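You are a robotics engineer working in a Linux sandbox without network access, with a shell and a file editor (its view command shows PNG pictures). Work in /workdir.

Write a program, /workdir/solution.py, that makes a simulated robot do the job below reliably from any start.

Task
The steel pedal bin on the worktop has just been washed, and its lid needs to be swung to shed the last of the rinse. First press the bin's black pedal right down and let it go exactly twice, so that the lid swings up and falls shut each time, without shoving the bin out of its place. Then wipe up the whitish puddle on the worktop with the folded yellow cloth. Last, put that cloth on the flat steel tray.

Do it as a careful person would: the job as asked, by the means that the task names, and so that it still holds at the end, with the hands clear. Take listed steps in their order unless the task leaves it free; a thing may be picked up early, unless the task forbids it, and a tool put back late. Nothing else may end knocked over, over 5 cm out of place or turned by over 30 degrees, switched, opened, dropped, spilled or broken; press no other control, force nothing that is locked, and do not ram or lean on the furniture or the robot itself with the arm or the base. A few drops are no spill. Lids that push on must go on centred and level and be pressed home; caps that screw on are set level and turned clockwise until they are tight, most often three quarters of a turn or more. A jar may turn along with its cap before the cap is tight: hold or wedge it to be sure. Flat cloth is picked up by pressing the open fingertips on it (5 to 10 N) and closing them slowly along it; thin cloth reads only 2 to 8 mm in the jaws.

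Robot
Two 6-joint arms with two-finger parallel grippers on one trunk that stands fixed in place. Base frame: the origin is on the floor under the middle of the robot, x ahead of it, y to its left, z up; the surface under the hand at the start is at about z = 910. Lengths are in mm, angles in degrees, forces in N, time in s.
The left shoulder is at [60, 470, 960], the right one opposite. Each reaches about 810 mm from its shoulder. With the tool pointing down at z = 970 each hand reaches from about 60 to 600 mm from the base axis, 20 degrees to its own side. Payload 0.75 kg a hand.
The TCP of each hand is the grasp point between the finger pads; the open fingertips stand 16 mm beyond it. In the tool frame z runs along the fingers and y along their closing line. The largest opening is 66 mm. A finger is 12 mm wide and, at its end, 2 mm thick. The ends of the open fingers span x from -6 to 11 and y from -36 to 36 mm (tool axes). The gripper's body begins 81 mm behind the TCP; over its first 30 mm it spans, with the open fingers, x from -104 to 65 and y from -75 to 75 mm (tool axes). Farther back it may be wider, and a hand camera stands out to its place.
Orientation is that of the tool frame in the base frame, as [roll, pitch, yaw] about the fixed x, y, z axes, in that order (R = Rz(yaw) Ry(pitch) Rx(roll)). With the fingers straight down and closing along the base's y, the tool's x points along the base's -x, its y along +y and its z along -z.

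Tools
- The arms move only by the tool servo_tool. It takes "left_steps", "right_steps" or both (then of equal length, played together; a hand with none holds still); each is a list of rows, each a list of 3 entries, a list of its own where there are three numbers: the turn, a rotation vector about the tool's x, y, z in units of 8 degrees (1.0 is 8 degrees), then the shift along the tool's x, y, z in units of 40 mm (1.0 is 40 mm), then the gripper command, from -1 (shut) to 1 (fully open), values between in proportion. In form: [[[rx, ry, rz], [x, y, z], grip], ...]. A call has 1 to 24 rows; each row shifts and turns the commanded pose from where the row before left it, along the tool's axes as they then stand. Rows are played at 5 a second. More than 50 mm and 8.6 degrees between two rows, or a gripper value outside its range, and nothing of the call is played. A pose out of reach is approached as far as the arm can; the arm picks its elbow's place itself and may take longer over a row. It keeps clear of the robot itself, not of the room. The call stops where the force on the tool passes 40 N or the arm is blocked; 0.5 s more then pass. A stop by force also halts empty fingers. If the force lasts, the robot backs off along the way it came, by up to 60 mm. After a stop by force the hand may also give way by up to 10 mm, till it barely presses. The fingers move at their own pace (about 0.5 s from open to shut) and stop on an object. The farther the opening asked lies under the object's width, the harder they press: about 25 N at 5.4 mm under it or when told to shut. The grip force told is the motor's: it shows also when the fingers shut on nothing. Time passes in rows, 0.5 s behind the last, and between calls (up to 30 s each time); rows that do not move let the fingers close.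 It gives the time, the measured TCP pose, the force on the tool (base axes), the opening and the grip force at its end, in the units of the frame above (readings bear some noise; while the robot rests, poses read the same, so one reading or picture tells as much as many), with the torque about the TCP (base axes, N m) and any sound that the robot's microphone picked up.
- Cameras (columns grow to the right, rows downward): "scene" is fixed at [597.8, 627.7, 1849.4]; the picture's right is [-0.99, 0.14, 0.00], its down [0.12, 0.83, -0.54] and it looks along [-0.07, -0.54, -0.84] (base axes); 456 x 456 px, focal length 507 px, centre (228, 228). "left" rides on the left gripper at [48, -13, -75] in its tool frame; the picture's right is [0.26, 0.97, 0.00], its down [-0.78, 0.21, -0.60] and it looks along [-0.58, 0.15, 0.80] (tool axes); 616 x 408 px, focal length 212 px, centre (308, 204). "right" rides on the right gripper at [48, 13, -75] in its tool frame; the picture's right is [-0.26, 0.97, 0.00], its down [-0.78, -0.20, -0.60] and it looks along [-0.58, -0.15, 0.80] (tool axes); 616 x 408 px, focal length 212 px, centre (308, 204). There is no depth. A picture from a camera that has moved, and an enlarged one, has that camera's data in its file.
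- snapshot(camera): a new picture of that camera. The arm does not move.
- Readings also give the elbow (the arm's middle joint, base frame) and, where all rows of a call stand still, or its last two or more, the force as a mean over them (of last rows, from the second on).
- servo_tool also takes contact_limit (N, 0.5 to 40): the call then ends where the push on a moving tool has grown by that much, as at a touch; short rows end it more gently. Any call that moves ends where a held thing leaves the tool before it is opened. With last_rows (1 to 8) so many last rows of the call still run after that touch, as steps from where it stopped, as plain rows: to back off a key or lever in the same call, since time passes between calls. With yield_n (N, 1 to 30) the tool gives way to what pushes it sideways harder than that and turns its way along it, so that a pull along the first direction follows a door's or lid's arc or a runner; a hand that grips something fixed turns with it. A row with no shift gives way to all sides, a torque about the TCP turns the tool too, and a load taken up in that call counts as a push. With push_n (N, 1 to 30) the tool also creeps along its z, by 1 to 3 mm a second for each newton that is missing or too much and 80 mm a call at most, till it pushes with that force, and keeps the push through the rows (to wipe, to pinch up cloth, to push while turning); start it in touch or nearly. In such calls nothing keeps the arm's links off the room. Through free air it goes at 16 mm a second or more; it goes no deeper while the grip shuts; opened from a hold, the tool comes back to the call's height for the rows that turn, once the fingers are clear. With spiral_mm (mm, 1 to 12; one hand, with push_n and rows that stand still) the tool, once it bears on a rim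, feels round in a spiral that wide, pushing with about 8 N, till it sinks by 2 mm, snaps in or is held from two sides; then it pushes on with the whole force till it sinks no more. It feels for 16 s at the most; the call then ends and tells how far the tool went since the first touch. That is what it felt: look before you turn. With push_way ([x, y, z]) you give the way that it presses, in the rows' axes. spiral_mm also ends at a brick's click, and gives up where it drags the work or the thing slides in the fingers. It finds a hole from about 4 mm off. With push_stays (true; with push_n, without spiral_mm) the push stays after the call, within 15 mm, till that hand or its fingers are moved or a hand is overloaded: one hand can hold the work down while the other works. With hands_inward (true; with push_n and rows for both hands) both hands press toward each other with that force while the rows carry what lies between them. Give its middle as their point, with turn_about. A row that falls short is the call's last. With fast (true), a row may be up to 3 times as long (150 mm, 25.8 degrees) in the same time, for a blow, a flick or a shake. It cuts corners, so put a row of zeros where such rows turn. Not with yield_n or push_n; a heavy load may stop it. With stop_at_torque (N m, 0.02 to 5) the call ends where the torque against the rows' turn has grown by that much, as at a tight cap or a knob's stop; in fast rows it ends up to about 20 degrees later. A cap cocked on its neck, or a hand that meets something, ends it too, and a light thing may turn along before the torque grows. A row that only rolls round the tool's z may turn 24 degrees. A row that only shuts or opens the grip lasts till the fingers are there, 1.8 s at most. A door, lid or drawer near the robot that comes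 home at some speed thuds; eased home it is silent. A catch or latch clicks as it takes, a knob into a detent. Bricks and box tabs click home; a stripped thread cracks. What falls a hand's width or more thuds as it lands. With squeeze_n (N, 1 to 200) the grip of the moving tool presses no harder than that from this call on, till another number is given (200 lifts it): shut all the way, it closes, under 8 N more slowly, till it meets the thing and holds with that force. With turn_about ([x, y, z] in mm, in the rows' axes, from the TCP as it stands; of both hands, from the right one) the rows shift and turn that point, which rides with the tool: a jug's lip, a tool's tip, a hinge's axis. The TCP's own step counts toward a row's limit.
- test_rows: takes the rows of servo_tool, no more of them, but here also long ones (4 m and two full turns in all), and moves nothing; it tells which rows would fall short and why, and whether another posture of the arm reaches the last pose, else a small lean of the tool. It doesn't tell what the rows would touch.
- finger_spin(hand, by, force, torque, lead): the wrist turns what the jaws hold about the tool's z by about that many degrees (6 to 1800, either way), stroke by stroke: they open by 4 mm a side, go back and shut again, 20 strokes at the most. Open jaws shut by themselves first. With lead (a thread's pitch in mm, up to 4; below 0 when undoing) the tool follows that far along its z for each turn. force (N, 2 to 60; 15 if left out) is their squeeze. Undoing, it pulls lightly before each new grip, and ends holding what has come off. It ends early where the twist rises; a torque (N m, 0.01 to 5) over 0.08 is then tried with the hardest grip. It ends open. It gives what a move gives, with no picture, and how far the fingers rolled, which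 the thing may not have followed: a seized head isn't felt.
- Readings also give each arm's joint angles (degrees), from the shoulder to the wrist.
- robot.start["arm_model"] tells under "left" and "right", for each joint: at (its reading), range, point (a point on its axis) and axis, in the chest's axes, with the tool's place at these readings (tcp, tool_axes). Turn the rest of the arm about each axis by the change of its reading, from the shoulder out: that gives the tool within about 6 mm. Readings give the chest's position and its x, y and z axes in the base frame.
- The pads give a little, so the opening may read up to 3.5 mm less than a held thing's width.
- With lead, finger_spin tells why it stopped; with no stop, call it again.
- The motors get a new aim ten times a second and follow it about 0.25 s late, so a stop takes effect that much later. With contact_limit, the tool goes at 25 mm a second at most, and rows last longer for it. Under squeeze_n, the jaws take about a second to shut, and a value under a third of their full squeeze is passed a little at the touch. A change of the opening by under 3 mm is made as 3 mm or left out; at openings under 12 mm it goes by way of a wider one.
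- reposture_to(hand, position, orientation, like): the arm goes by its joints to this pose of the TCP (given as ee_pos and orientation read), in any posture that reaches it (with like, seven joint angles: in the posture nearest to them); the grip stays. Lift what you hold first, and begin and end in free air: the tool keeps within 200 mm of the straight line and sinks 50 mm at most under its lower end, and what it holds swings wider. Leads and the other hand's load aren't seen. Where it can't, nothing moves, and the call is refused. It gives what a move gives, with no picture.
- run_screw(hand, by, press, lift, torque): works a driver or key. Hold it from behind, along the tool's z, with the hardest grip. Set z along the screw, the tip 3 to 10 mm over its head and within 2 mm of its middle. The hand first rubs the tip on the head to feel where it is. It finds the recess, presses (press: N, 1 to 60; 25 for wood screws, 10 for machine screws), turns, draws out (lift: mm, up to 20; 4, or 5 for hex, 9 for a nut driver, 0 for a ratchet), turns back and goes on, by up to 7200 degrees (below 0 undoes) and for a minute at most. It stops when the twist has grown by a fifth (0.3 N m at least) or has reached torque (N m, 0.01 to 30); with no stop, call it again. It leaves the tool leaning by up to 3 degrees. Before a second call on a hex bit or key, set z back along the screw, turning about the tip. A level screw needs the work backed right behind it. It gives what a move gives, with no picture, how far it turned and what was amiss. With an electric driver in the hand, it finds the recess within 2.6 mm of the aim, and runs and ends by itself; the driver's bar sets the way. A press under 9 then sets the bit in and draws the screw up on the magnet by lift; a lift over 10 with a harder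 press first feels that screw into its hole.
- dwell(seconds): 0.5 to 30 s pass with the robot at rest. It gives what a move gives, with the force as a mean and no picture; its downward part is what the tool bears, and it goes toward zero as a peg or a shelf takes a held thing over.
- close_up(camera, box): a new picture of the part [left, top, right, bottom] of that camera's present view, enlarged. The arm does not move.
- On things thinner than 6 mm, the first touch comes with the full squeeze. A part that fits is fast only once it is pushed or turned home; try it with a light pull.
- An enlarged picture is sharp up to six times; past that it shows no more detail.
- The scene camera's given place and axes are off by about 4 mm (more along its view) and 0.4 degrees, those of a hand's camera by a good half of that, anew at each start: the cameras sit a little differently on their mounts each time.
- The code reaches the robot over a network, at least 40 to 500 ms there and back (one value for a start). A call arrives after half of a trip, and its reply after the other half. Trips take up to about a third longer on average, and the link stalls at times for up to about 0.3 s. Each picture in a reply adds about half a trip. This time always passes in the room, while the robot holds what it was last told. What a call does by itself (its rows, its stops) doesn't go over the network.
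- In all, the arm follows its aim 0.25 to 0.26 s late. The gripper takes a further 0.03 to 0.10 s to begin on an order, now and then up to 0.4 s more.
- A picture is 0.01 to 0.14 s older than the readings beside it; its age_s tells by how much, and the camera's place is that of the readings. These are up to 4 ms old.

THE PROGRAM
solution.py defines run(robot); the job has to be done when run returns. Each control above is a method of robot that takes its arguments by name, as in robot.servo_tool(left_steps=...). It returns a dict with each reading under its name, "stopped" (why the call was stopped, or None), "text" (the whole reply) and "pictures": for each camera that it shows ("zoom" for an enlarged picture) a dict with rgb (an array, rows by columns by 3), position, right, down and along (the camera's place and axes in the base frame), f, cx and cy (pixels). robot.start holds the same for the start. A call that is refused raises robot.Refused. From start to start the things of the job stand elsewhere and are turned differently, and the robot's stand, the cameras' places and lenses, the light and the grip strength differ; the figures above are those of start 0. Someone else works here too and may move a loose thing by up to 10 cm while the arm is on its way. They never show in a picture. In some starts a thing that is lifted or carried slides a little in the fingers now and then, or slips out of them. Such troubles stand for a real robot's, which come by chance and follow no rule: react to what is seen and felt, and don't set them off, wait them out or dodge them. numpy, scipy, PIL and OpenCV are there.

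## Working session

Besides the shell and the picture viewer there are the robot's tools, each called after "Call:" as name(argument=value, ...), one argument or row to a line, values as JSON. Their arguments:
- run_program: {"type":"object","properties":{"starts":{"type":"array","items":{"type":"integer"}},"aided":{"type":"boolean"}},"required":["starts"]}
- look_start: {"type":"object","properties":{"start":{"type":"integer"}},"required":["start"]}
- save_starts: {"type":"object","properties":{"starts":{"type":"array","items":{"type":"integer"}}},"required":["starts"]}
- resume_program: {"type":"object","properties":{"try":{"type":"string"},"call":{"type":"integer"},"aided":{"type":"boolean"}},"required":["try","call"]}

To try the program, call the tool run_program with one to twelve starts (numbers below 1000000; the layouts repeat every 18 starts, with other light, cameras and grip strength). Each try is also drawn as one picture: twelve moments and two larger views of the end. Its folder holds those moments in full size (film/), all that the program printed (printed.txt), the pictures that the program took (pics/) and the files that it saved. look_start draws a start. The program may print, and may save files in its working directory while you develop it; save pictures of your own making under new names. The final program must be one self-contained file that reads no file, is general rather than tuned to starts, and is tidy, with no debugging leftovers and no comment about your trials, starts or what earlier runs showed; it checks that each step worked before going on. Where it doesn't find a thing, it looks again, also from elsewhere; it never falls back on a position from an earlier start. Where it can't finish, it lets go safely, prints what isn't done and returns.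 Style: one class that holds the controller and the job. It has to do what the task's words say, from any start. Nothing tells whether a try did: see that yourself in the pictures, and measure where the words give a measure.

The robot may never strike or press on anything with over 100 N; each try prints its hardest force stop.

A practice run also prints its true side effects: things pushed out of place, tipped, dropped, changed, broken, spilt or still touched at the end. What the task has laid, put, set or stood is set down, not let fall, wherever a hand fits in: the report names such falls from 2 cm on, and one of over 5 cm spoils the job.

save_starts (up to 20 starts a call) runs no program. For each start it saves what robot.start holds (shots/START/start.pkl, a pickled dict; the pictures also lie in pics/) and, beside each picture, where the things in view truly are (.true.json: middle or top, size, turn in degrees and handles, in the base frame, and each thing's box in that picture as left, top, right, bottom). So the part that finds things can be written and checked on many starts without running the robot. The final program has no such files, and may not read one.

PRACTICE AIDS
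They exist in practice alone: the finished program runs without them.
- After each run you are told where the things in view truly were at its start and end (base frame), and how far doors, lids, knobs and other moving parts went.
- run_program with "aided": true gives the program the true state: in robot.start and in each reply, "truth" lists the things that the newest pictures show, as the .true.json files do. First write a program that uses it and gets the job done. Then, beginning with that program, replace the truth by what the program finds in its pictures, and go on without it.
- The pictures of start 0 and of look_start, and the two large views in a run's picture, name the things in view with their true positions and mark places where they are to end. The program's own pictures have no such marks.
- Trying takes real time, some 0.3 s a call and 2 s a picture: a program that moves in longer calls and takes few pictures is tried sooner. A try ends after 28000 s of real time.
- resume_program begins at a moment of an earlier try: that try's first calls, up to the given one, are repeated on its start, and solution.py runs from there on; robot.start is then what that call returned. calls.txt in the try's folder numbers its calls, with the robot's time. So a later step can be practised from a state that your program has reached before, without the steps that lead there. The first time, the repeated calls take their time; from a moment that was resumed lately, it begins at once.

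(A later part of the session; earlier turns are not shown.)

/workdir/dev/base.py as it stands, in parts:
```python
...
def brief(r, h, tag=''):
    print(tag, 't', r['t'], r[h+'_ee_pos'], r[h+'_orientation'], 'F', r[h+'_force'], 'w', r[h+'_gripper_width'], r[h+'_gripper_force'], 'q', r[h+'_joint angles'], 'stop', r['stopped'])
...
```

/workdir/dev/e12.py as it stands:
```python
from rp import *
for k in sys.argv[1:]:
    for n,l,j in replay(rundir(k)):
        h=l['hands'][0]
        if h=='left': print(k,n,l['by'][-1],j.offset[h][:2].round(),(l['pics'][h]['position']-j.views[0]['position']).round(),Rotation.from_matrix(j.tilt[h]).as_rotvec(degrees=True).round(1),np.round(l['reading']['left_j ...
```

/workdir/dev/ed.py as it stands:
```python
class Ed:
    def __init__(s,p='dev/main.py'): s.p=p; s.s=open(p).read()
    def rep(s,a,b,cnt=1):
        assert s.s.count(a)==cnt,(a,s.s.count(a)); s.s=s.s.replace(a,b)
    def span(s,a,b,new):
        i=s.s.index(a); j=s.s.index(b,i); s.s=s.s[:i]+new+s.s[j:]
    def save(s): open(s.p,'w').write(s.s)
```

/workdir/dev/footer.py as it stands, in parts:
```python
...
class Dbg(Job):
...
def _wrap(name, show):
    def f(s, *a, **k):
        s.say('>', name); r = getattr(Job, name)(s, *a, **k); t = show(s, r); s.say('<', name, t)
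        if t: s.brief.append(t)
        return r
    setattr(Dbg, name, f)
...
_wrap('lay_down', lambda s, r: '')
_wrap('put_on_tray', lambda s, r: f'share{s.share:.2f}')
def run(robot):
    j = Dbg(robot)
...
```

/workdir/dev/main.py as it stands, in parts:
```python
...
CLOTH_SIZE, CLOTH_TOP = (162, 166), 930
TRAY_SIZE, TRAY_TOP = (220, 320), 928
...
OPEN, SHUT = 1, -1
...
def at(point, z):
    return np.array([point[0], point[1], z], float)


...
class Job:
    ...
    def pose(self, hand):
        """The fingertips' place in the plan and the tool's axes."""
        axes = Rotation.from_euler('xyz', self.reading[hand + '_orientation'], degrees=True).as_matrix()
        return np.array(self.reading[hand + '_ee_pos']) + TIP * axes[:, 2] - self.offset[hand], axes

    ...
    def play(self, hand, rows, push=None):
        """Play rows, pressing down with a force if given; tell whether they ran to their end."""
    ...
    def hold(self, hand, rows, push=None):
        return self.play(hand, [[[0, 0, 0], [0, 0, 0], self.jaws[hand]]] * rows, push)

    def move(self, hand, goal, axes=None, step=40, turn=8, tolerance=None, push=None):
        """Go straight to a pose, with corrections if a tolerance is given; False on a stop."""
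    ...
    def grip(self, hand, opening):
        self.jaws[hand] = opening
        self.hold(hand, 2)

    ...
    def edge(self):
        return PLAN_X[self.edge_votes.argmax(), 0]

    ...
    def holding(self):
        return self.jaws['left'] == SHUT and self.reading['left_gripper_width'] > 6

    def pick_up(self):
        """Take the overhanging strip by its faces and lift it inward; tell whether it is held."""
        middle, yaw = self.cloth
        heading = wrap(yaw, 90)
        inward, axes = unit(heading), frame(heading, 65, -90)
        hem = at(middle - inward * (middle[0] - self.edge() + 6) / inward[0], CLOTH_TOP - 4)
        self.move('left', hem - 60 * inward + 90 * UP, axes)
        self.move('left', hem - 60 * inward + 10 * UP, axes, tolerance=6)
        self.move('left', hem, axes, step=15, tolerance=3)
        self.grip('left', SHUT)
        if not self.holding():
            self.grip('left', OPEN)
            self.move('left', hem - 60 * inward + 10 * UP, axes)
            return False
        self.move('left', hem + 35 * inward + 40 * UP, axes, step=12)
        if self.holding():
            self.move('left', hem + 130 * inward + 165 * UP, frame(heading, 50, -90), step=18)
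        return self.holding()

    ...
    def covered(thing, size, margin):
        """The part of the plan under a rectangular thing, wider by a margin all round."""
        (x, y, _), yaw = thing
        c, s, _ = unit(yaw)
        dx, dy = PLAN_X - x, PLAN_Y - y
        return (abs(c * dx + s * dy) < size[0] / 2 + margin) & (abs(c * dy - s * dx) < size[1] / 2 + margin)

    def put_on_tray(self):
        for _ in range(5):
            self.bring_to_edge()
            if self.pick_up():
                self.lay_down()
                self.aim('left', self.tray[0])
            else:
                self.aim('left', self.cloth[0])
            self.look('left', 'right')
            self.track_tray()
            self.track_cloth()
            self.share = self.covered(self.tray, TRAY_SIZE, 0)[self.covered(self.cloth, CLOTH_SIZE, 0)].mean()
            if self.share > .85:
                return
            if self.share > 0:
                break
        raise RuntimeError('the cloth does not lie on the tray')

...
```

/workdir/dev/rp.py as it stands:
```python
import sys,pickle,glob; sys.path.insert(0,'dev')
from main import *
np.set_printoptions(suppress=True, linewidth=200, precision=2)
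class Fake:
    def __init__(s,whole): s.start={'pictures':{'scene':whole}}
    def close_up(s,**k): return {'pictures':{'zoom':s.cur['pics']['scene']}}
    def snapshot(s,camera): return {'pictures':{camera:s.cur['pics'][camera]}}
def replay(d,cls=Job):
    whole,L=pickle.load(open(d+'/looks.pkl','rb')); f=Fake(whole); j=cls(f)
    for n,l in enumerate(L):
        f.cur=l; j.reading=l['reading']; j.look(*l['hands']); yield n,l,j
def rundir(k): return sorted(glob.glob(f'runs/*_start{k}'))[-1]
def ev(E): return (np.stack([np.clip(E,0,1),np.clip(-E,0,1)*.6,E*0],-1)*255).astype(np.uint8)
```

```bash
cd /workdir && awk '$2>120 && $2<137' runs/021_start112/calls.txt; python dev/e12.py 112 | tail -12; cp solution.py dev/solution_debug_021.py
cat > solution.py <<'E'
import pickle
def run(robot):
    print({k:v for k,v in robot.start.items() if k.startswith('left')})
    a=robot.snapshot(camera='left'); b=robot.snapshot(camera='scene'); c=robot.snapshot(camera='right')
    print(robot.start.get('truth'), a.get('truth'))
E
```

```text
85 120.7 s servo_tool
86 123.7 s servo_tool
87 124.0 s close_up
88 124.4 s snapshot
89 127.6 s servo_tool
90 128.9 s servo_tool
91 130.6 s servo_tool
92 132.1 s servo_tool
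93 133.6 s servo_tool
94 134.7 s servo_tool
95 136.3 s servo_tool
112 5 search [-0. -6.] [7. 2. 5.] [ 1.7 -3.3  5.1] [48 17  0 50 -1 95 -1]
112 6 search [-0. -7.] [8. 1. 5.] [ 1.8 -3.4  5.3] [49 17  0 49  0 99  0]
112 7 search [ -0. -10.] [6. 1. 5.] [ 4.  -3.5  5. ] [ 30  11   0  60   1 110   0]
112 8 press_cloth [ -2. -12.] [ 5. -7. -2.] [ 3.7 -2.6  3.4] [  27    6    0   84    4   79 -112]
112 9 leftover [-0. -6.] [9. 2. 6.] [ 2.3 -3.9  5.5] [ 49  16   0  48   0 110   0]
112 10 press_cloth [ -4. -11.] [ 4. -8. -2.] [ 2.8 -3.5  3.1] [  40   -6    0  100    2   75 -100]
112 11 bring_to_edge [-2. -6.] [8. 1. 6.] [ 1.9 -4.8  5.2] [ 59   7   0  63   0 109   0]
112 12 put_on_tray [-2. -6.] [8. 1. 6.] [ 2.1 -4.5  5.3] [ 58   7   0  62   1 110  -1]
112 13 put_on_tray [-2. -6.] [9. 1. 6.] [ 2.2 -4.7  5.3] [ 58   7   0  62   1 110  -1]
112 14 put_on_tray [-2. -6.] [9. 1. 7.] [ 2.  -4.7  5.3] [ 58   7   0  62   1 110   0]
112 15 put_on_tray [-2. -6.] [9. 1. 6.] [ 2.1 -4.6  5.3] [ 57   7   0  61   1 110  -1]
112 16 put_on_tray [-2. -6.] [8. 1. 6.] [ 2.  -4.6  5.3] [ 58   6   0  63   1 109  -1]
```

Call:
resume_program(
  try="runs/021_start112",
  call=91,
  aided=true,
)

```text
start 112: the program ran to its end; ended at 132 s after 3 calls; force stops 0; side effects: none; picture: runs/022_start112/film.png
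truly, at the start (base frame, mm): pedal middle [550.0, -150.0, 949.0], turned to -0.0 degrees (shut 0.0, open 6.0); folded cleaning cloth middle [455.0, 241.0, 920.0], turned -2.0 degrees; steel serving tray middle [756.0, 249.0, 919.0], turned -78.0 degrees; microwave door middle [527.0, -914.0, 1064.0], turned to 0.0 degrees (shut 0.0, open 100.0); towel drawer middle [453.0, 400.0, 757.0], slid to 0.0 (shut 0.0, open 360.0)
truly, at the end (base frame, mm): pedal middle [550.0, -150.0, 949.0], turned to -0.0 degrees (shut 0.0, open 6.0); folded cleaning cloth middle [294.0, 82.0, 920.0], turned -2.0 degrees; steel serving tray middle [756.0, 249.0, 919.0], turned -78.0 degrees; pedal bin lid middle [699.0, -150.0, 1273.0], turned to -0.0 degrees (shut 0.0, open 94.0); gadget drawer middle [453.0, -170.0, 757.0], slid to 0.0 (shut 0.0, open 360.0); pedal bin middle [700.0, -150.0, 1082.0], turned -90.0 degrees
truly, parts that move: pedal turns from 0 (shut) to 6 (open) degrees: -0 at the start, -0 to 6.5 on the way, -0 at the end; microwave door turns from 0 (shut) to 100 (open) degrees: 0 at the start, 0 to 0 on the way, 0 at the end; towel drawer slides from 0 (shut) to 360 (open) mm: 0 at the start, 0 to 0 on the way, 0 at the end; pedal bin lid turns from 0 (shut) to 94 (open) degrees: -0 at the start, -0 to 47.8 on the way, -0 at the end; gadget drawer slides from 0 (shut) to 360 (open) mm: 0 at the start, 0 to 0 on the way, 0 at the end
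{'left_ee_pos': [216.1, 91.2, 932.2], 'left_orientation': [115.0, 0.3, 87.7], 'left_force': [-1.7, -4.3, 5.1], 'left_wrist_torque': [0.1, -0.13, 0.37], 'left_gripper_width': 66.0, 'left_gripper_force': 0.0, 'left_joint angles': [93.8, 19.2, 0.0, 114.4, -70.5, 74.0, 41.5], 'left_elbow': [50.1, 315.1, 1224.0], "left joints allow a turn about the tool's z of": [210.0, -130.0]}
[{'name': 'pedal', 'centre': [550.0, -150.0, 949.0], 'handles': [[547.0, -150.0, 954.0]], 'moves': 'turns', 'axis': [0.0, -1.0, 0.0], 'pivot': [795.0, -150.0, 946.0], 'now': -0.0, 'shut_open': [0.0, 6.0]}, {'name': 'folded cleaning cloth', 'centre': [294.0, 82.0, 920.0], 'size': [161.0, 168.0, 20.0], 'yaw': -2.0, 'tilt': 0, 'foot_top_z': [909.0, 931.0]}, {'name': 'steel serving tray', 'centre': [756.0, 249.0, 919.0], 'size': [220.0, 320.0, 18.0], 'yaw': -78.0, 'tilt': 0, 'foot_top_z': [910.0, 928.0]}, {'name': 'pedal bin lid', 'centre': [699.0, -150.0, 1273.0], 'handles': [[563.0, -150.0, 1261.0]], 'moves': 'turns', 'axis': [0.0, 1.0, 0.0], 'pivot': [825.0, -150.0, 1259.0], 'now': -0.0, 'shut_open': [0.0, 94.0]}, {'name': 'gadget drawer', 'centre': [453.0, -170.0, 757.0], 'handles': [[245.0, -170.0, 772.0]], 'moves': 'slides', 'axis': [-1.0, 0.0, 0.0], 'now': 0.0, 'shut_open': [0.0, 360.0]}, {'name': 'pedal bin', 'centre': [700.0, -150.0, 1082.0], 'size': [250.0, 250.0, 345.0], 'yaw': -90.0, 'tilt': 0, 'foot_top_z': [910.0, 1255.0]}] [{'name': 'pedal', 'centre': [550.0, -150.0, 949.0], 'handles': [[547.0, -150.0, 954.0]], 'moves': 'turns', 'axis': [0.0, -1.0, 0.0], 'pivot': [795.0, -150.0, 946.0], 'now': -0.0, 'shut_open': [0.0, 6.0]}, {'name': 'folded cleaning cloth', 'centre': [294.0, 82.0, 920.0], 'size': [161.0, 168.0, 20.0], 'yaw': -2.0, 'tilt': 0, 'foot_top_z': [909.0, 931.0]}, {'name': 'steel serving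 tray', 'centre': [756.0, 249.0, 919.0], 'size': [220.0, 320.0, 18.0], 'yaw': -78.0, 'tilt': 0, 'foot_top_z': [910.0, 928.0]}, {'name': 'pedal bin lid', 'centre': [699.0, -150.0, 1273.0], 'handles': [[563.0, -150.0, 1261.0]], 'moves': 'turns', 'axis': [0.0, 1.0, 0.0], 'pivot': [825.0, -150.0, 1259.0], 'now': -0.0, 'shut_open': [0.0, 94.0]}, {'name': 'gadget drawer', 'centre': [453.0, -170.0, 757.0], 'handles': [[245.0, -170.0, 772.0]], 'moves': 'slides', 'axis': [-1.0, 0.0, 0.0], 'now': 0.0, 'shut_open': [0.0, 360.0]}, {'name': 'pedal bin', 'centre': [700.0, -150.0, 1082.0], 'size': [250.0, 250.0, 345.0], 'yaw': -90.0, 'tilt': 0, 'foot_top_z': [910.0, 1255.0]}]
```

```bash
cd /workdir && ls runs/022_start112/pics; cat dev/mont.py; python - <<'E'
from PIL import Image
import glob
fs=sorted(glob.glob('runs/022_start112/pics/*.png'))
ims=[Image.open(f).convert('RGB') for f in fs]
print(fs)
l=[i for f,i in zip(fs,ims) if 'left' in f][-1]
l.resize((1232,816),Image.LANCZOS).save('t.png')
E
```

```text
114_left.json
114_left.png
115_scene.json
115_scene.png
116_right.json
116_right.png
import sys,glob
from PIL import Image, ImageDraw
out=sys.argv[1]; cols=int(sys.argv[2]); sc=float(sys.argv[3]); fs=sys.argv[4:]
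ims=[Image.open(f).convert('RGB') for f in fs]
w=int(max(i.width for i in ims)*sc); h=int(max(i.height for i in ims)*sc)
M=Image.new('RGB',(w*cols,h*((len(ims)+cols-1)//cols)))
for k,(f,i) in enumerate(zip(fs,ims)):
    i=i.resize((int(i.width*sc),int(i.height*sc)),Image.LANCZOS)
    ImageDraw.Draw(i).text((3,3),'/'.join(f.split('/')[-3:]).replace('pics/','').replace('.png',''),fill=(0,255,255))
    M.paste(i,(w*(k%cols),h*(k//cols)))
M.save(out)
['runs/022_start112/pics/114_left.png', 'runs/022_start112/pics/115_scene.png', 'runs/022_start112/pics/116_right.png']
```

View /workdir/t.png

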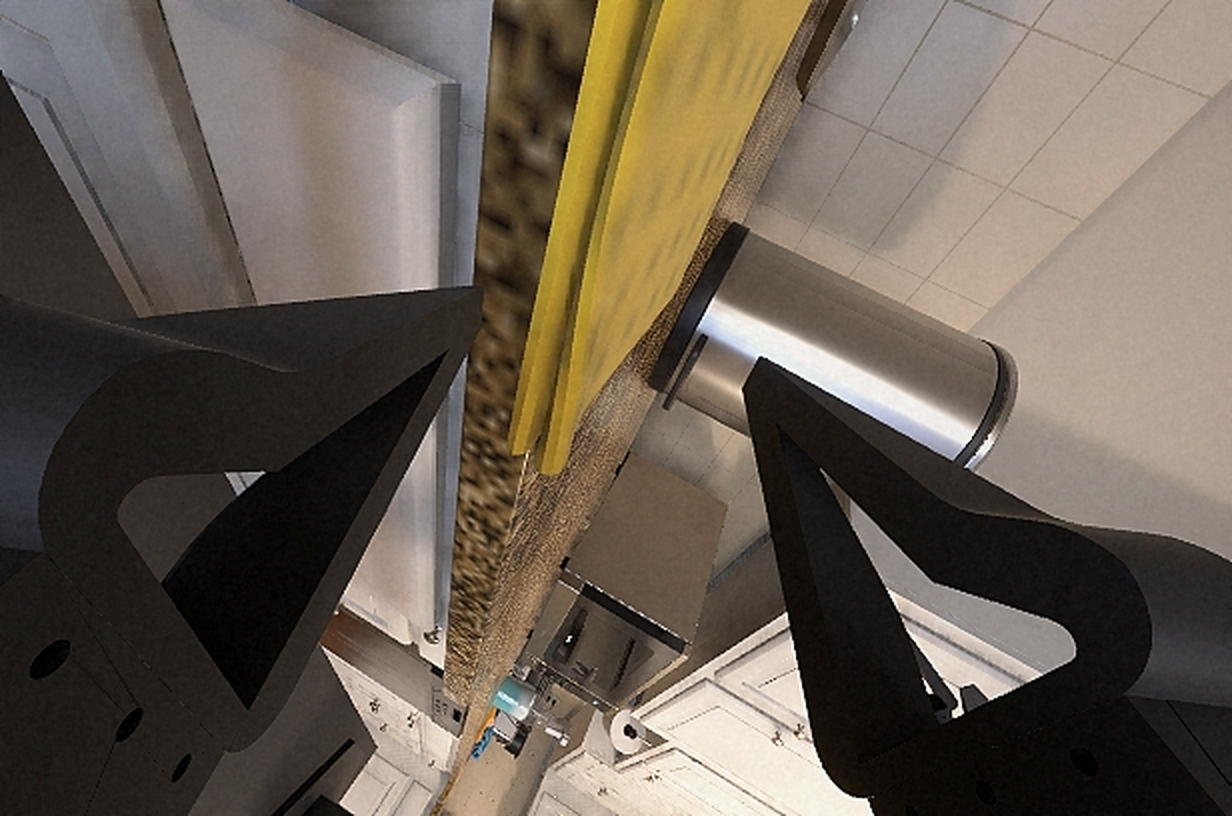

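```bash
cd /workdir && cat dev/main.py > solution.py && cat >> solution.py <<'E'
def run(robot):
    j=Job(robot); j.offset['left']=np.array([-2.,-6,0])
    np.set_printoptions(suppress=True,precision=1)
    tip,axes=j.pose('left'); print(tip)
    for k in range(14):
        j.play('left',[[[0,0,0],(axes.T@np.array([3.,0,0])/40).tolist(),1]])
        print(j.tip('left'), j.reading['left_force'], j.reading['left_orientation'])
        if k in (4,9,13): robot.snapshot(camera='left')
E
```

```text
(no output)
```

Call:
resume_program(
  try="runs/021_start112",
  call=91,
  aided=true,
)

```text
start 112: the program ran to its end; ended at 144 s after 17 calls; force stops 0; side effects: none; picture: runs/023_start112/film.png
truly, at the start (base frame, mm): pedal middle [550.0, -150.0, 949.0], turned to -0.0 degrees (shut 0.0, open 6.0); folded cleaning cloth middle [455.0, 241.0, 920.0], turned -2.0 degrees; steel serving tray middle [756.0, 249.0, 919.0], turned -78.0 degrees; microwave door middle [527.0, -914.0, 1064.0], turned to 0.0 degrees (shut 0.0, open 100.0); towel drawer middle [453.0, 400.0, 757.0], slid to 0.0 (shut 0.0, open 360.0)
truly, at the end (base frame, mm): pedal middle [550.0, -150.0, 949.0], turned to -0.0 degrees (shut 0.0, open 6.0); folded cleaning cloth middle [294.0, 82.0, 920.0], turned -2.0 degrees; steel serving tray middle [756.0, 249.0, 919.0], turned -78.0 degrees; pedal bin lid middle [699.0, -150.0, 1273.0], turned to -0.0 degrees (shut 0.0, open 94.0); gadget drawer middle [453.0, -170.0, 757.0], slid to 0.0 (shut 0.0, open 360.0); pedal bin middle [700.0, -150.0, 1082.0], turned -90.0 degrees; towel drawer middle [453.0, 400.0, 757.0], slid to 0.0 (shut 0.0, open 360.0)
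truly, parts that move: pedal turns from 0 (shut) to 6 (open) degrees: -0 at the start, -0 to -0 on the way, -0 at the end; microwave door turns from 0 (shut) to 100 (open) degrees: 0 at the start, 0 to 0 on the way, 0 at the end; towel drawer slides from 0 (shut) to 360 (open) mm: 0 at the start, 0 to 0 on the way, 0 at the end; pedal bin lid turns from 0 (shut) to 94 (open) degrees: -0 at the start, -0 to -0 on the way, -0 at the end; gadget drawer slides from 0 (shut) to 360 (open) mm: 0 at the start, 0 to 0 on the way, 0 at the end
[232.6  96.6 925.4]
[236.2  96.4 924.6] [-1.7, -2.1, 5.1] [115.0, 0.2, 87.6]
[238.8  96.4 924.2] [-2.1, 0.9, 5.6] [115.0, 0.1, 87.7]
[241.6  96.5 924.3] [-1.8, 0.6, 3.8] [115.0, 0.0, 87.7]
[244.8  96.5 924.2] [-1.4, 0.0, 3.5] [115.0, 0.0, 87.7]
[248.   96.5 923.9] [-1.6, -0.9, 4.5] [115.0, 0.0, 87.7]
[250.6  96.3 923.5] [-2.2, 0.0, 4.4] [115.0, 0.0, 87.7]
[253.3  96.4 923.4] [-2.6, 0.2, 4.1] [115.0, -0.2, 87.6]
[255.8  96.5 923.3] [-1.5, 4.6, 2.9] [115.0, -0.3, 87.6]
[258.8  96.5 923.2] [-1.0, 5.6, 3.6] [115.0, -0.3, 87.6]
[262.3  96.9 923.1] [-2.6, 5.4, 3.4] [115.0, -0.3, 87.7]
[264.1  96.4 922.9] [-5.8, 5.3, 4.0] [115.1, -0.6, 87.5]
[264.2  95.7 922.5] [-9.4, 4.9, 5.1] [115.2, -0.7, 87.2]
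[264.3  95.2 922.2] [-12.5, 11.2, 5.9] [115.3, -0.9, 87.0]
[264.5  94.7 921.9] [-16.2, 6.5, 6.9] [115.4, -1.1, 86.7]
```

```bash
cd /workdir && python - <<'E'
import sys; sys.path.insert(0,'dev')
from ed import Ed
e=Ed()
e.rep("""    def pick_up(self):
""","""    def feel_edge(self, inward, axes):
        \"\"\"Creep inward till the lower finger just touches the worktop's front face; give that place.\"\"\"
        for _ in range(9):
            before = self.tip('left')
            self.move('left', before + 4 * inward, axes)
            if (self.tip('left') - before) @ inward < 1.5 and before[0] > self.edge():
                break
        return self.tip('left')

    def pick_up(self):
""")
e.rep("""        hem = at(middle - inward * (middle[0] - self.edge() + 6) / inward[0], CLOTH_TOP - 4)
""","""        hem = at(middle - inward * (middle[0] - self.edge() + 4) / inward[0], CLOTH_TOP - 3)
""")
e.rep("""        self.move('left', hem, axes, step=15, tolerance=3)
        self.grip('left', SHUT)
""","""        self.move('left', hem, axes, step=15, tolerance=4)
        hem = at(self.feel_edge(inward, axes) - 12 * inward, CLOTH_TOP - 4)
        self.move('left', hem, axes, step=10, tolerance=4)
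        self.grip('left', SHUT)
""")
e.rep("self.share","share",3)
e.save()
f=Ed('dev/footer.py')
f.rep("""_wrap('put_on_tray', lambda s, r: f'share{s.share:.2f}')
""","""_wrap('feel_edge', lambda s, r: f'felt{r[0]-s.edge():.0f}')
_wrap('put_on_tray', lambda s, r: f'share{s.covered(s.tray, TRAY_SIZE, 0)[s.covered(s.cloth, CLOTH_SIZE, 0)].mean():.2f}')
""")
f.save()
E
cat dev/main.py dev/footer.py > solution.py
```

```text
(no output)
```

Call:
run_program(
  starts=[112,119,120,121,122,123],
)

```text
start 112: the program ran to its end; ended at 177 s after 125 calls; force stops 0; side effects: none; picture: runs/024_start112/film.png
truly, at the start (base frame, mm): pedal middle [550.0, -150.0, 949.0], turned to -0.0 degrees (shut 0.0, open 6.0); folded cleaning cloth middle [455.0, 241.0, 920.0], turned -2.0 degrees; steel serving tray middle [756.0, 249.0, 919.0], turned -78.0 degrees; microwave door middle [527.0, -914.0, 1064.0], turned to 0.0 degrees (shut 0.0, open 100.0); towel drawer middle [453.0, 400.0, 757.0], slid to 0.0 (shut 0.0, open 360.0)
truly, at the end (base frame, mm): pedal middle [550.0, -150.0, 949.0], turned to -0.0 degrees (shut 0.0, open 6.0); folded cleaning cloth middle [748.0, 262.0, 924.0], turned 13.0 degrees; steel serving tray middle [756.0, 249.0, 919.0], turned -78.0 degrees; pedal bin lid middle [699.0, -150.0, 1273.0], turned to -0.0 degrees (shut 0.0, open 94.0); rubbing alcohol bottle cap middle [885.0, 460.0, 1103.0], turned -95.0 degrees; rubbing alcohol bottle middle [885.0, 460.0, 1009.0], turned -95.0 degrees; pedal bin middle [700.0, -150.0, 1082.0], turned -90.0 degrees; towel drawer middle [453.0, 400.0, 757.0], slid to 0.0 (shut 0.0, open 360.0)
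truly, parts that move: pedal turns from 0 (shut) to 6 (open) degrees: -0 at the start, -0 to 6.5 on the way, -0 at the end; microwave door turns from 0 (shut) to 100 (open) degrees: 0 at the start, 0 to 0 on the way, 0 at the end; towel drawer slides from 0 (shut) to 360 (open) mm: 0 at the start, 0 to 0 on the way, 0 at the end; pedal bin lid turns from 0 (shut) to 94 (open) degrees: -0 at the start, -0 to 47.2 on the way, -0 at the end; gadget drawer slides from 0 (shut) to 360 (open) mm: 0 at the start, 0 to 0 on the way, 0 at the end
Done: the lid swung twice, the puddle is wiped up and the cloth lies on the tray.
tread:ct tread:ct press932 left0 press931 over32/-3 felt25 w20 share1.00 looks14 t175

start 119: the program ran to its end; ended at 174 s after 138 calls; force stops 0; side effects: none; picture: runs/024_start119/film.png
truly, at the start (base frame, mm): pedal middle [550.0, -150.0, 949.0], turned to -0.0 degrees (shut 0.0, open 6.0); folded cleaning cloth middle [473.0, 288.0, 920.0], turned 123.0 degrees; steel serving tray middle [836.0, 289.0, 919.0], turned 88.0 degrees; microwave door middle [528.0, -913.0, 1064.0], turned to 0.0 degrees (shut 0.0, open 100.0); cutlery drawer middle [553.0, -776.0, 757.0], slid to 0.0 (shut 0.0, open 360.0)
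truly, at the end (base frame, mm): pedal middle [550.0, -150.0, 949.0], turned to -0.0 degrees (shut 0.0, open 6.0); folded cleaning cloth middle [813.0, 287.0, 924.0], turned 88.0 degrees; steel serving tray middle [836.0, 289.0, 919.0], turned 88.0 degrees; pedal bin lid middle [699.0, -150.0, 1273.0], turned to -0.0 degrees (shut 0.0, open 94.0); rubbing alcohol bottle cap middle [933.0, 460.0, 1103.0], turned -95.0 degrees; pedal bin middle [700.0, -150.0, 1082.0], turned -90.0 degrees; rubbing alcohol bottle middle [933.0, 460.0, 1009.0], turned -95.0 degrees
truly, parts that move: pedal turns from 0 (shut) to 6 (open) degrees: -0 at the start, -0 to 6.5 on the way, -0 at the end; microwave door turns from 0 (shut) to 100 (open) degrees: 0 at the start, 0 to 0 on the way, 0 at the end; cutlery drawer slides from 0 (shut) to 360 (open) mm: 0 at the start, 0 to 0 on the way, 0 at the end; pedal bin lid turns from 0 (shut) to 94 (open) degrees: -0 at the start, -0 to 41.7 on the way, -0 at the end
Done: the lid swung twice, the puddle is wiped up and the cloth lies on the tray.
tread:ct tread:ct press930 left0 press929 press929 over37/3 felt25 w20 share1.00 looks16 t173

start 120: the program ran to its end; ended at 173 s after 122 calls; force stops 0; side effects: none; picture: runs/024_start120/film.png
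truly, at the start (base frame, mm): pedal middle [550.0, -150.0, 949.0], turned to -0.0 degrees (shut 0.0, open 6.0); folded cleaning cloth middle [372.0, 419.0, 920.0], turned -109.0 degrees; steel serving tray middle [775.0, 397.0, 919.0], turned 95.0 degrees
truly, at the end (base frame, mm): pedal middle [550.0, -150.0, 949.0], turned to -0.0 degrees (shut 0.0, open 6.0); folded cleaning cloth middle [773.0, 391.0, 924.0], turned -86.0 degrees; steel serving tray middle [775.0, 397.0, 919.0], turned 95.0 degrees; rubbing alcohol bottle cap middle [760.0, 603.0, 1103.0], turned -95.0 degrees; rubbing alcohol bottle middle [760.0, 603.0, 1009.0], turned -95.0 degrees; pedal bin lid middle [699.0, -150.0, 1273.0], turned to -0.0 degrees (shut 0.0, open 94.0); pedal bin middle [700.0, -150.0, 1082.0], turned -90.0 degrees
truly, parts that move: pedal turns from 0 (shut) to 6 (open) degrees: -0 at the start, -0 to 6.5 on the way, -0 at the end; pedal bin lid turns from 0 (shut) to 94 (open) degrees: -0 at the start, -0 to 35.7 on the way, -0 at the end
Done: the lid swung twice, the puddle is wiped up and the cloth lies on the tray.
tread:ct tread:ct press931 left0 press931 over31/-10 felt12 w20 share1.00 looks14 t172

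start 121: the program ran to its end; ended at 191 s after 137 calls; force stops 0; side effects: none; picture: runs/024_start121/film.png
truly, at the start (base frame, mm): pedal middle [550.0, -100.0, 949.0], turned to -0.0 degrees (shut 0.0, open 6.0); folded cleaning cloth middle [376.0, 260.0, 920.0], turned -41.0 degrees; steel serving tray middle [777.0, 293.0, 919.0], turned 21.0 degrees; microwave door middle [528.0, -863.0, 1064.0], turned to 0.0 degrees (shut 0.0, open 100.0); cutlery drawer middle [553.0, -726.0, 757.0], slid to 0.0 (shut 0.0, open 360.0)
truly, at the end (base frame, mm): pedal middle [550.0, -100.0, 949.0], turned to -0.0 degrees (shut 0.0, open 6.0); folded cleaning cloth middle [784.0, 287.0, 924.0], turned 8.0 degrees; steel serving tray middle [777.0, 293.0, 919.0], turned 21.0 degrees; rubbing alcohol bottle cap middle [760.0, 560.0, 1103.0], turned -95.0 degrees; rubbing alcohol bottle middle [760.0, 560.0, 1009.0], turned -95.0 degrees; pedal bin lid middle [699.0, -100.0, 1273.0], turned to -0.0 degrees (shut 0.0, open 94.0); pedal bin middle [700.0, -100.0, 1082.0], turned -90.0 degrees
truly, parts that move: pedal turns from 0 (shut) to 6 (open) degrees: -0 at the start, -0 to 6.5 on the way, -0 at the end; microwave door turns from 0 (shut) to 100 (open) degrees: 0 at the start, 0 to 0 on the way, 0 at the end; cutlery drawer slides from 0 (shut) to 360 (open) mm: 0 at the start, 0 to 0 on the way, 0 at the end; pedal bin lid turns from 0 (shut) to 94 (open) degrees: -0 at the start, -0 to 40.4 on the way, -0 at the end
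Done: the lid swung twice, the puddle is wiped up and the cloth lies on the tray.
tread:ct tread:ct press931 left0 press931 press931 over34/-4 felt0 w22 share1.00 looks17 t190

start 122: the program ran to its end; ended at 170 s after 131 calls; force stops 0; side effects: none; picture: runs/024_start122/film.png
truly, at the start (base frame, mm): pedal middle [550.0, -250.0, 949.0], turned to -0.0 degrees (shut 0.0, open 6.0); folded cleaning cloth middle [346.0, 251.0, 920.0], turned 97.0 degrees; steel serving tray middle [707.0, 206.0, 919.0], turned 122.0 degrees; microwave door middle [527.0, -1014.0, 1064.0], turned to 0.0 degrees (shut 0.0, open 100.0); cutlery drawer middle [552.0, -876.0, 757.0], slid to 0.0 (shut 0.0, open 360.0); towel drawer middle [453.0, 300.0, 757.0], slid to 0.0 (shut 0.0, open 360.0)
truly, at the end (base frame, mm): pedal middle [550.0, -251.0, 949.0], turned to -0.0 degrees (shut 0.0, open 6.0); folded cleaning cloth middle [697.0, 207.0, 924.0], turned 42.0 degrees; steel serving tray middle [707.0, 206.0, 919.0], turned 122.0 degrees; rubbing alcohol bottle cap middle [760.0, 462.0, 1103.0], turned -95.0 degrees; rubbing alcohol bottle middle [760.0, 462.0, 1009.0], turned -95.0 degrees; pedal bin lid middle [699.0, -250.0, 1273.0], turned to -0.0 degrees (shut 0.0, open 94.0); pedal bin middle [700.0, -250.0, 1082.0], turned -90.0 degrees
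truly, parts that move: pedal turns from 0 (shut) to 6 (open) degrees: -0 at the start, -0 to 6.5 on the way, -0 at the end; microwave door turns from 0 (shut) to 100 (open) degrees: 0 at the start, 0 to 0 on the way, 0 at the end; cutlery drawer slides from 0 (shut) to 360 (open) mm: 0 at the start, 0 to 0 on the way, 0 at the end; towel drawer slides from 0 (shut) to 360 (open) mm: 0 at the start, 0 to 0 on the way, 0 at the end; pedal bin lid turns from 0 (shut) to 94 (open) degrees: -0 at the start, -0 to 45.8 on the way, -0 at the end
Done: the lid swung twice, the puddle is wiped up and the cloth lies on the tray.
tread:ct tread:ct press929 left0 press930 over36/6 felt7 w21 share1.00 looks17 t170

start 123: the program ran to its end; ended at 227 s after 136 calls; force stops 0; side effects: none; picture: runs/024_start123/film.png
truly, at the start (base frame, mm): pedal middle [550.0, -150.0, 949.0], turned to -0.0 degrees (shut 0.0, open 6.0); folded cleaning cloth middle [329.0, 342.0, 920.0], turned -105.0 degrees; steel serving tray middle [649.0, 326.0, 919.0], turned 170.0 degrees; microwave door middle [527.0, -914.0, 1064.0], turned to 0.0 degrees (shut 0.0, open 100.0); cutlery drawer middle [553.0, -776.0, 757.0], slid to 0.0 (shut 0.0, open 360.0)
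truly, at the end (base frame, mm): pedal middle [550.0, -150.0, 949.0], turned to -0.0 degrees (shut 0.0, open 6.0); folded cleaning cloth middle [644.0, 339.0, 924.0], turned -98.0 degrees; steel serving tray middle [649.0, 326.0, 919.0], turned 170.0 degrees; rubbing alcohol bottle cap middle [760.0, 556.0, 1103.0], turned -95.0 degrees; pedal bin lid middle [699.0, -150.0, 1273.0], turned to -0.0 degrees (shut 0.0, open 94.0); rubbing alcohol bottle middle [760.0, 556.0, 1009.0], turned -95.0 degrees; pedal bin middle [700.0, -150.0, 1082.0], turned -90.0 degrees
truly, parts that move: pedal turns from 0 (shut) to 6 (open) degrees: -0 at the start, -0 to 6.5 on the way, -0 at the end; microwave door turns from 0 (shut) to 100 (open) degrees: 0 at the start, 0 to 0 on the way, 0 at the end; cutlery drawer slides from 0 (shut) to 360 (open) mm: 0 at the start, 0 to 0 on the way, 0 at the end; towel drawer slides from 0 (shut) to 360 (open) mm: 0 at the start, 0 to 0 on the way, 0 at the end; pedal bin lid turns from 0 (shut) to 94 (open) degrees: -0 at the start, -0 to 44.7 on the way, -0 at the end
Done: the lid swung twice, the puddle is wiped up and the cloth lies on the tray.
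tread:ct tread:ct press932 left0 press933 press932 over35/-7 felt18 w20 share1.00 looks16 t224
```

```bash
cd /workdir && for k in 121 122 119; do echo $k; sed -n '/> pick_up/,/< pick_up/p' runs/024_start$k/log.txt | sed "s/{.*}//" ; done
```

```text
121
t144 > pick_up
t148     play left 10 None [ 184.  178. 1031.] F [ 1. -2.  6.] w 65.6  
t149     play left 3 None [184. 179. 938.] F [-2. -2.  6.] w 65.6  
t151     play left 5 None [243. 174. 926.] F [-2. -1.  5.] w 65.6  
t151 > feel_edge
t152     play left 1 None [247. 173. 924.] F [-3.  1.  4.] w 65.6  
t153     play left 1 None [247. 172. 923.] F [-9. -1.  4.] w 65.2  
t153     play left 1 None [247. 172. 924.] F [-16.   7.  10.] w 65.4  
t154     play left 1 None [248. 172. 924.] F [-23.  15.  12.] w 65.4  
t155     play left 1 None [248. 172. 924.] F [-31.  15.  15.] w 65.5  
t155 < feel_edge felt0
t156     play left 2 None [248. 173. 924.] F [-7. 14.  4.] w 66.0  
t157     play left 2 None [242. 173. 925.] F [ 2. -0. -0.] w 65.6  
t158     play left 1 None [236. 173. 923.] F [ 0. -9. -5.] w 65.6  
t160     play left 2 None [236. 174. 923.] F [ 1. -5. -0.] w 22.1  
t162     play left 5 None [268. 174. 960.] F [ -2.   0. -10.] w 21.7  
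t164     play left 10 None [ 365.  166. 1098.] F [-6. 11. -7.] w 21.7  
t164 < pick_up w22
122
t129 > pick_up
t132     play left 9 None [ 177.   83. 1025.] F [-0. -2.  4.] w 66.0  
t133     play left 3 None [178.  88. 939.] F [-1. -3.  6.] w 66.0  
t135     play left 4 None [234.  91. 923.] F [-2. -6.  3.] w 66.0  
t135     play left 1 None [237.  93. 921.] F [ -2. -11.  -3.] w 66.0  
t136     play left 1 None [237.  95. 920.] F [ 1. -6. -8.] w 66.0  
t136 > feel_edge
t137     play left 1 None [240.  95. 921.] F [ -1. -13.  -6.] w 66.0  
t138     play left 1 None [244.  95. 921.] F [ -2. -17.  -7.] w 66.0  
t138     play left 1 None [247.  95. 921.] F [ -2. -16.  -7.] w 66.0  
t139     play left 1 None [247.  95. 921.] F [ -6. -10.  -6.] w 66.0  
t139 < feel_edge felt7
t140     play left 2 None [241.  97. 925.] F [ 2.  3. -9.] w 66.0  
t141     play left 1 None [235.  94. 925.] F [ 2.  0. -8.] w 66.0  
t142     play left 2 None [235.  92. 936.] F [1. 0. 0.] w 21.6  
t144     play left 4 None [267. 100. 953.] F [-1.  0. -8.] w 21.3  
t146     play left 10 None [ 366.  107. 1090.] F [-1.  4. -8.] w 21.3  
t146 < pick_up w21
119
t128 > pick_up
t131     play left 10 None [ 184.  159. 1029.] F [ 1. -3.  5.] w 65.5  
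t132     play left 3 None [185. 160. 939.] F [-2. -2.  5.] w 65.5  
t134     play left 5 None [243. 166. 922.] F [-3. -8. -1.] w 65.5  
t135     play left 1 None [244. 165. 922.] F [-2. -4. -4.] w 65.5  
t136     play left 1 None [244. 165. 924.] F [-1. -4. -7.] w 65.5  
t136 > feel_edge
t136     play left 1 None [248. 165. 925.] F [-2. -8. -7.] w 65.5  
t137     play left 1 None [251. 164. 925.] F [-3. -8. -7.] w 65.5  
t138     play left 1 None [254. 164. 926.] F [ -2. -11.  -7.] w 65.5  
t138     play left 1 None [259. 164. 927.] F [ -1. -10.  -5.] w 65.5  
t139     play left 1 None [262. 165. 927.] F [-1. -1. -4.] w 65.5  
t140     play left 1 None [266. 165. 928.] F [-2. -4. -4.] w 65.5  
t141     play left 1 None [271. 163. 928.] F [ -2. -10.  -4.] w 65.5  
t142     play left 1 None [272. 163. 927.] F [-6. -9. -2.] w 65.5  
t142 < feel_edge felt25
t142     play left 2 None [266. 164. 927.] F [ 2. -2. -1.] w 65.5  
t143     play left 1 None [261. 165. 927.] F [2. 5. 1.] w 65.5  
t145     play left 2 None [261. 165. 927.] F [-0.  6.  1.] w 20.6  
t147     play left 5 None [293. 164. 957.] F [-2.  1. -9.] w 20.6  
t149     play left 10 None [ 389.  167. 1092.] F [-2.  3. -8.] w 19.6  
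t149 < pick_up w20
```

```bash
cd /workdir && python - <<'E'
import sys; sys.path.insert(0,'dev')
from ed import Ed
e=Ed()
e.rep("""        for _ in range(9):
            before = self.tip('left')
            self.move('left', before + 4 * inward, axes)
            if (self.tip('left') - before) @ inward < 1.5 and before[0] > self.edge():
                break
""","""        self.move('left', self.tip('left') + 4 * inward, axes)  # takes up the joints' friction
        for _ in range(11):
            before = self.tip('left')
            self.move('left', before + 4 * inward, axes)
            if (self.tip('left') - before) @ inward < 1.5:
                break
""")
e.rep("self.edge() + 4) / inward[0]","self.edge() + 12) / inward[0]")
e.save()
E
cat > dev/drop.py <<'E'
_move = Dbg.move
def move(s, hand, goal, *a, **k):
    r = _move(s, hand, goal, *a, **k)
    if hand == 'left' and s.holding():
        s.nh = getattr(s, 'nh', 0) + 1
        if s.nh == 2 + int(abs(s.robot.start['left_ee_pos'][0]*10+s.robot.start['right_ee_pos'][1]*10)) % 4:
            s.brief.append(f'DROP{s.nh}@{s.tip("left").round()}')
            s.grip('left', OPEN); s.jaws['left'] = SHUT; s.hold('left', 3)
    return r
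Dbg.move = move
E
cat dev/main.py dev/footer.py dev/drop.py > solution.py
```

```text
(no output)
```

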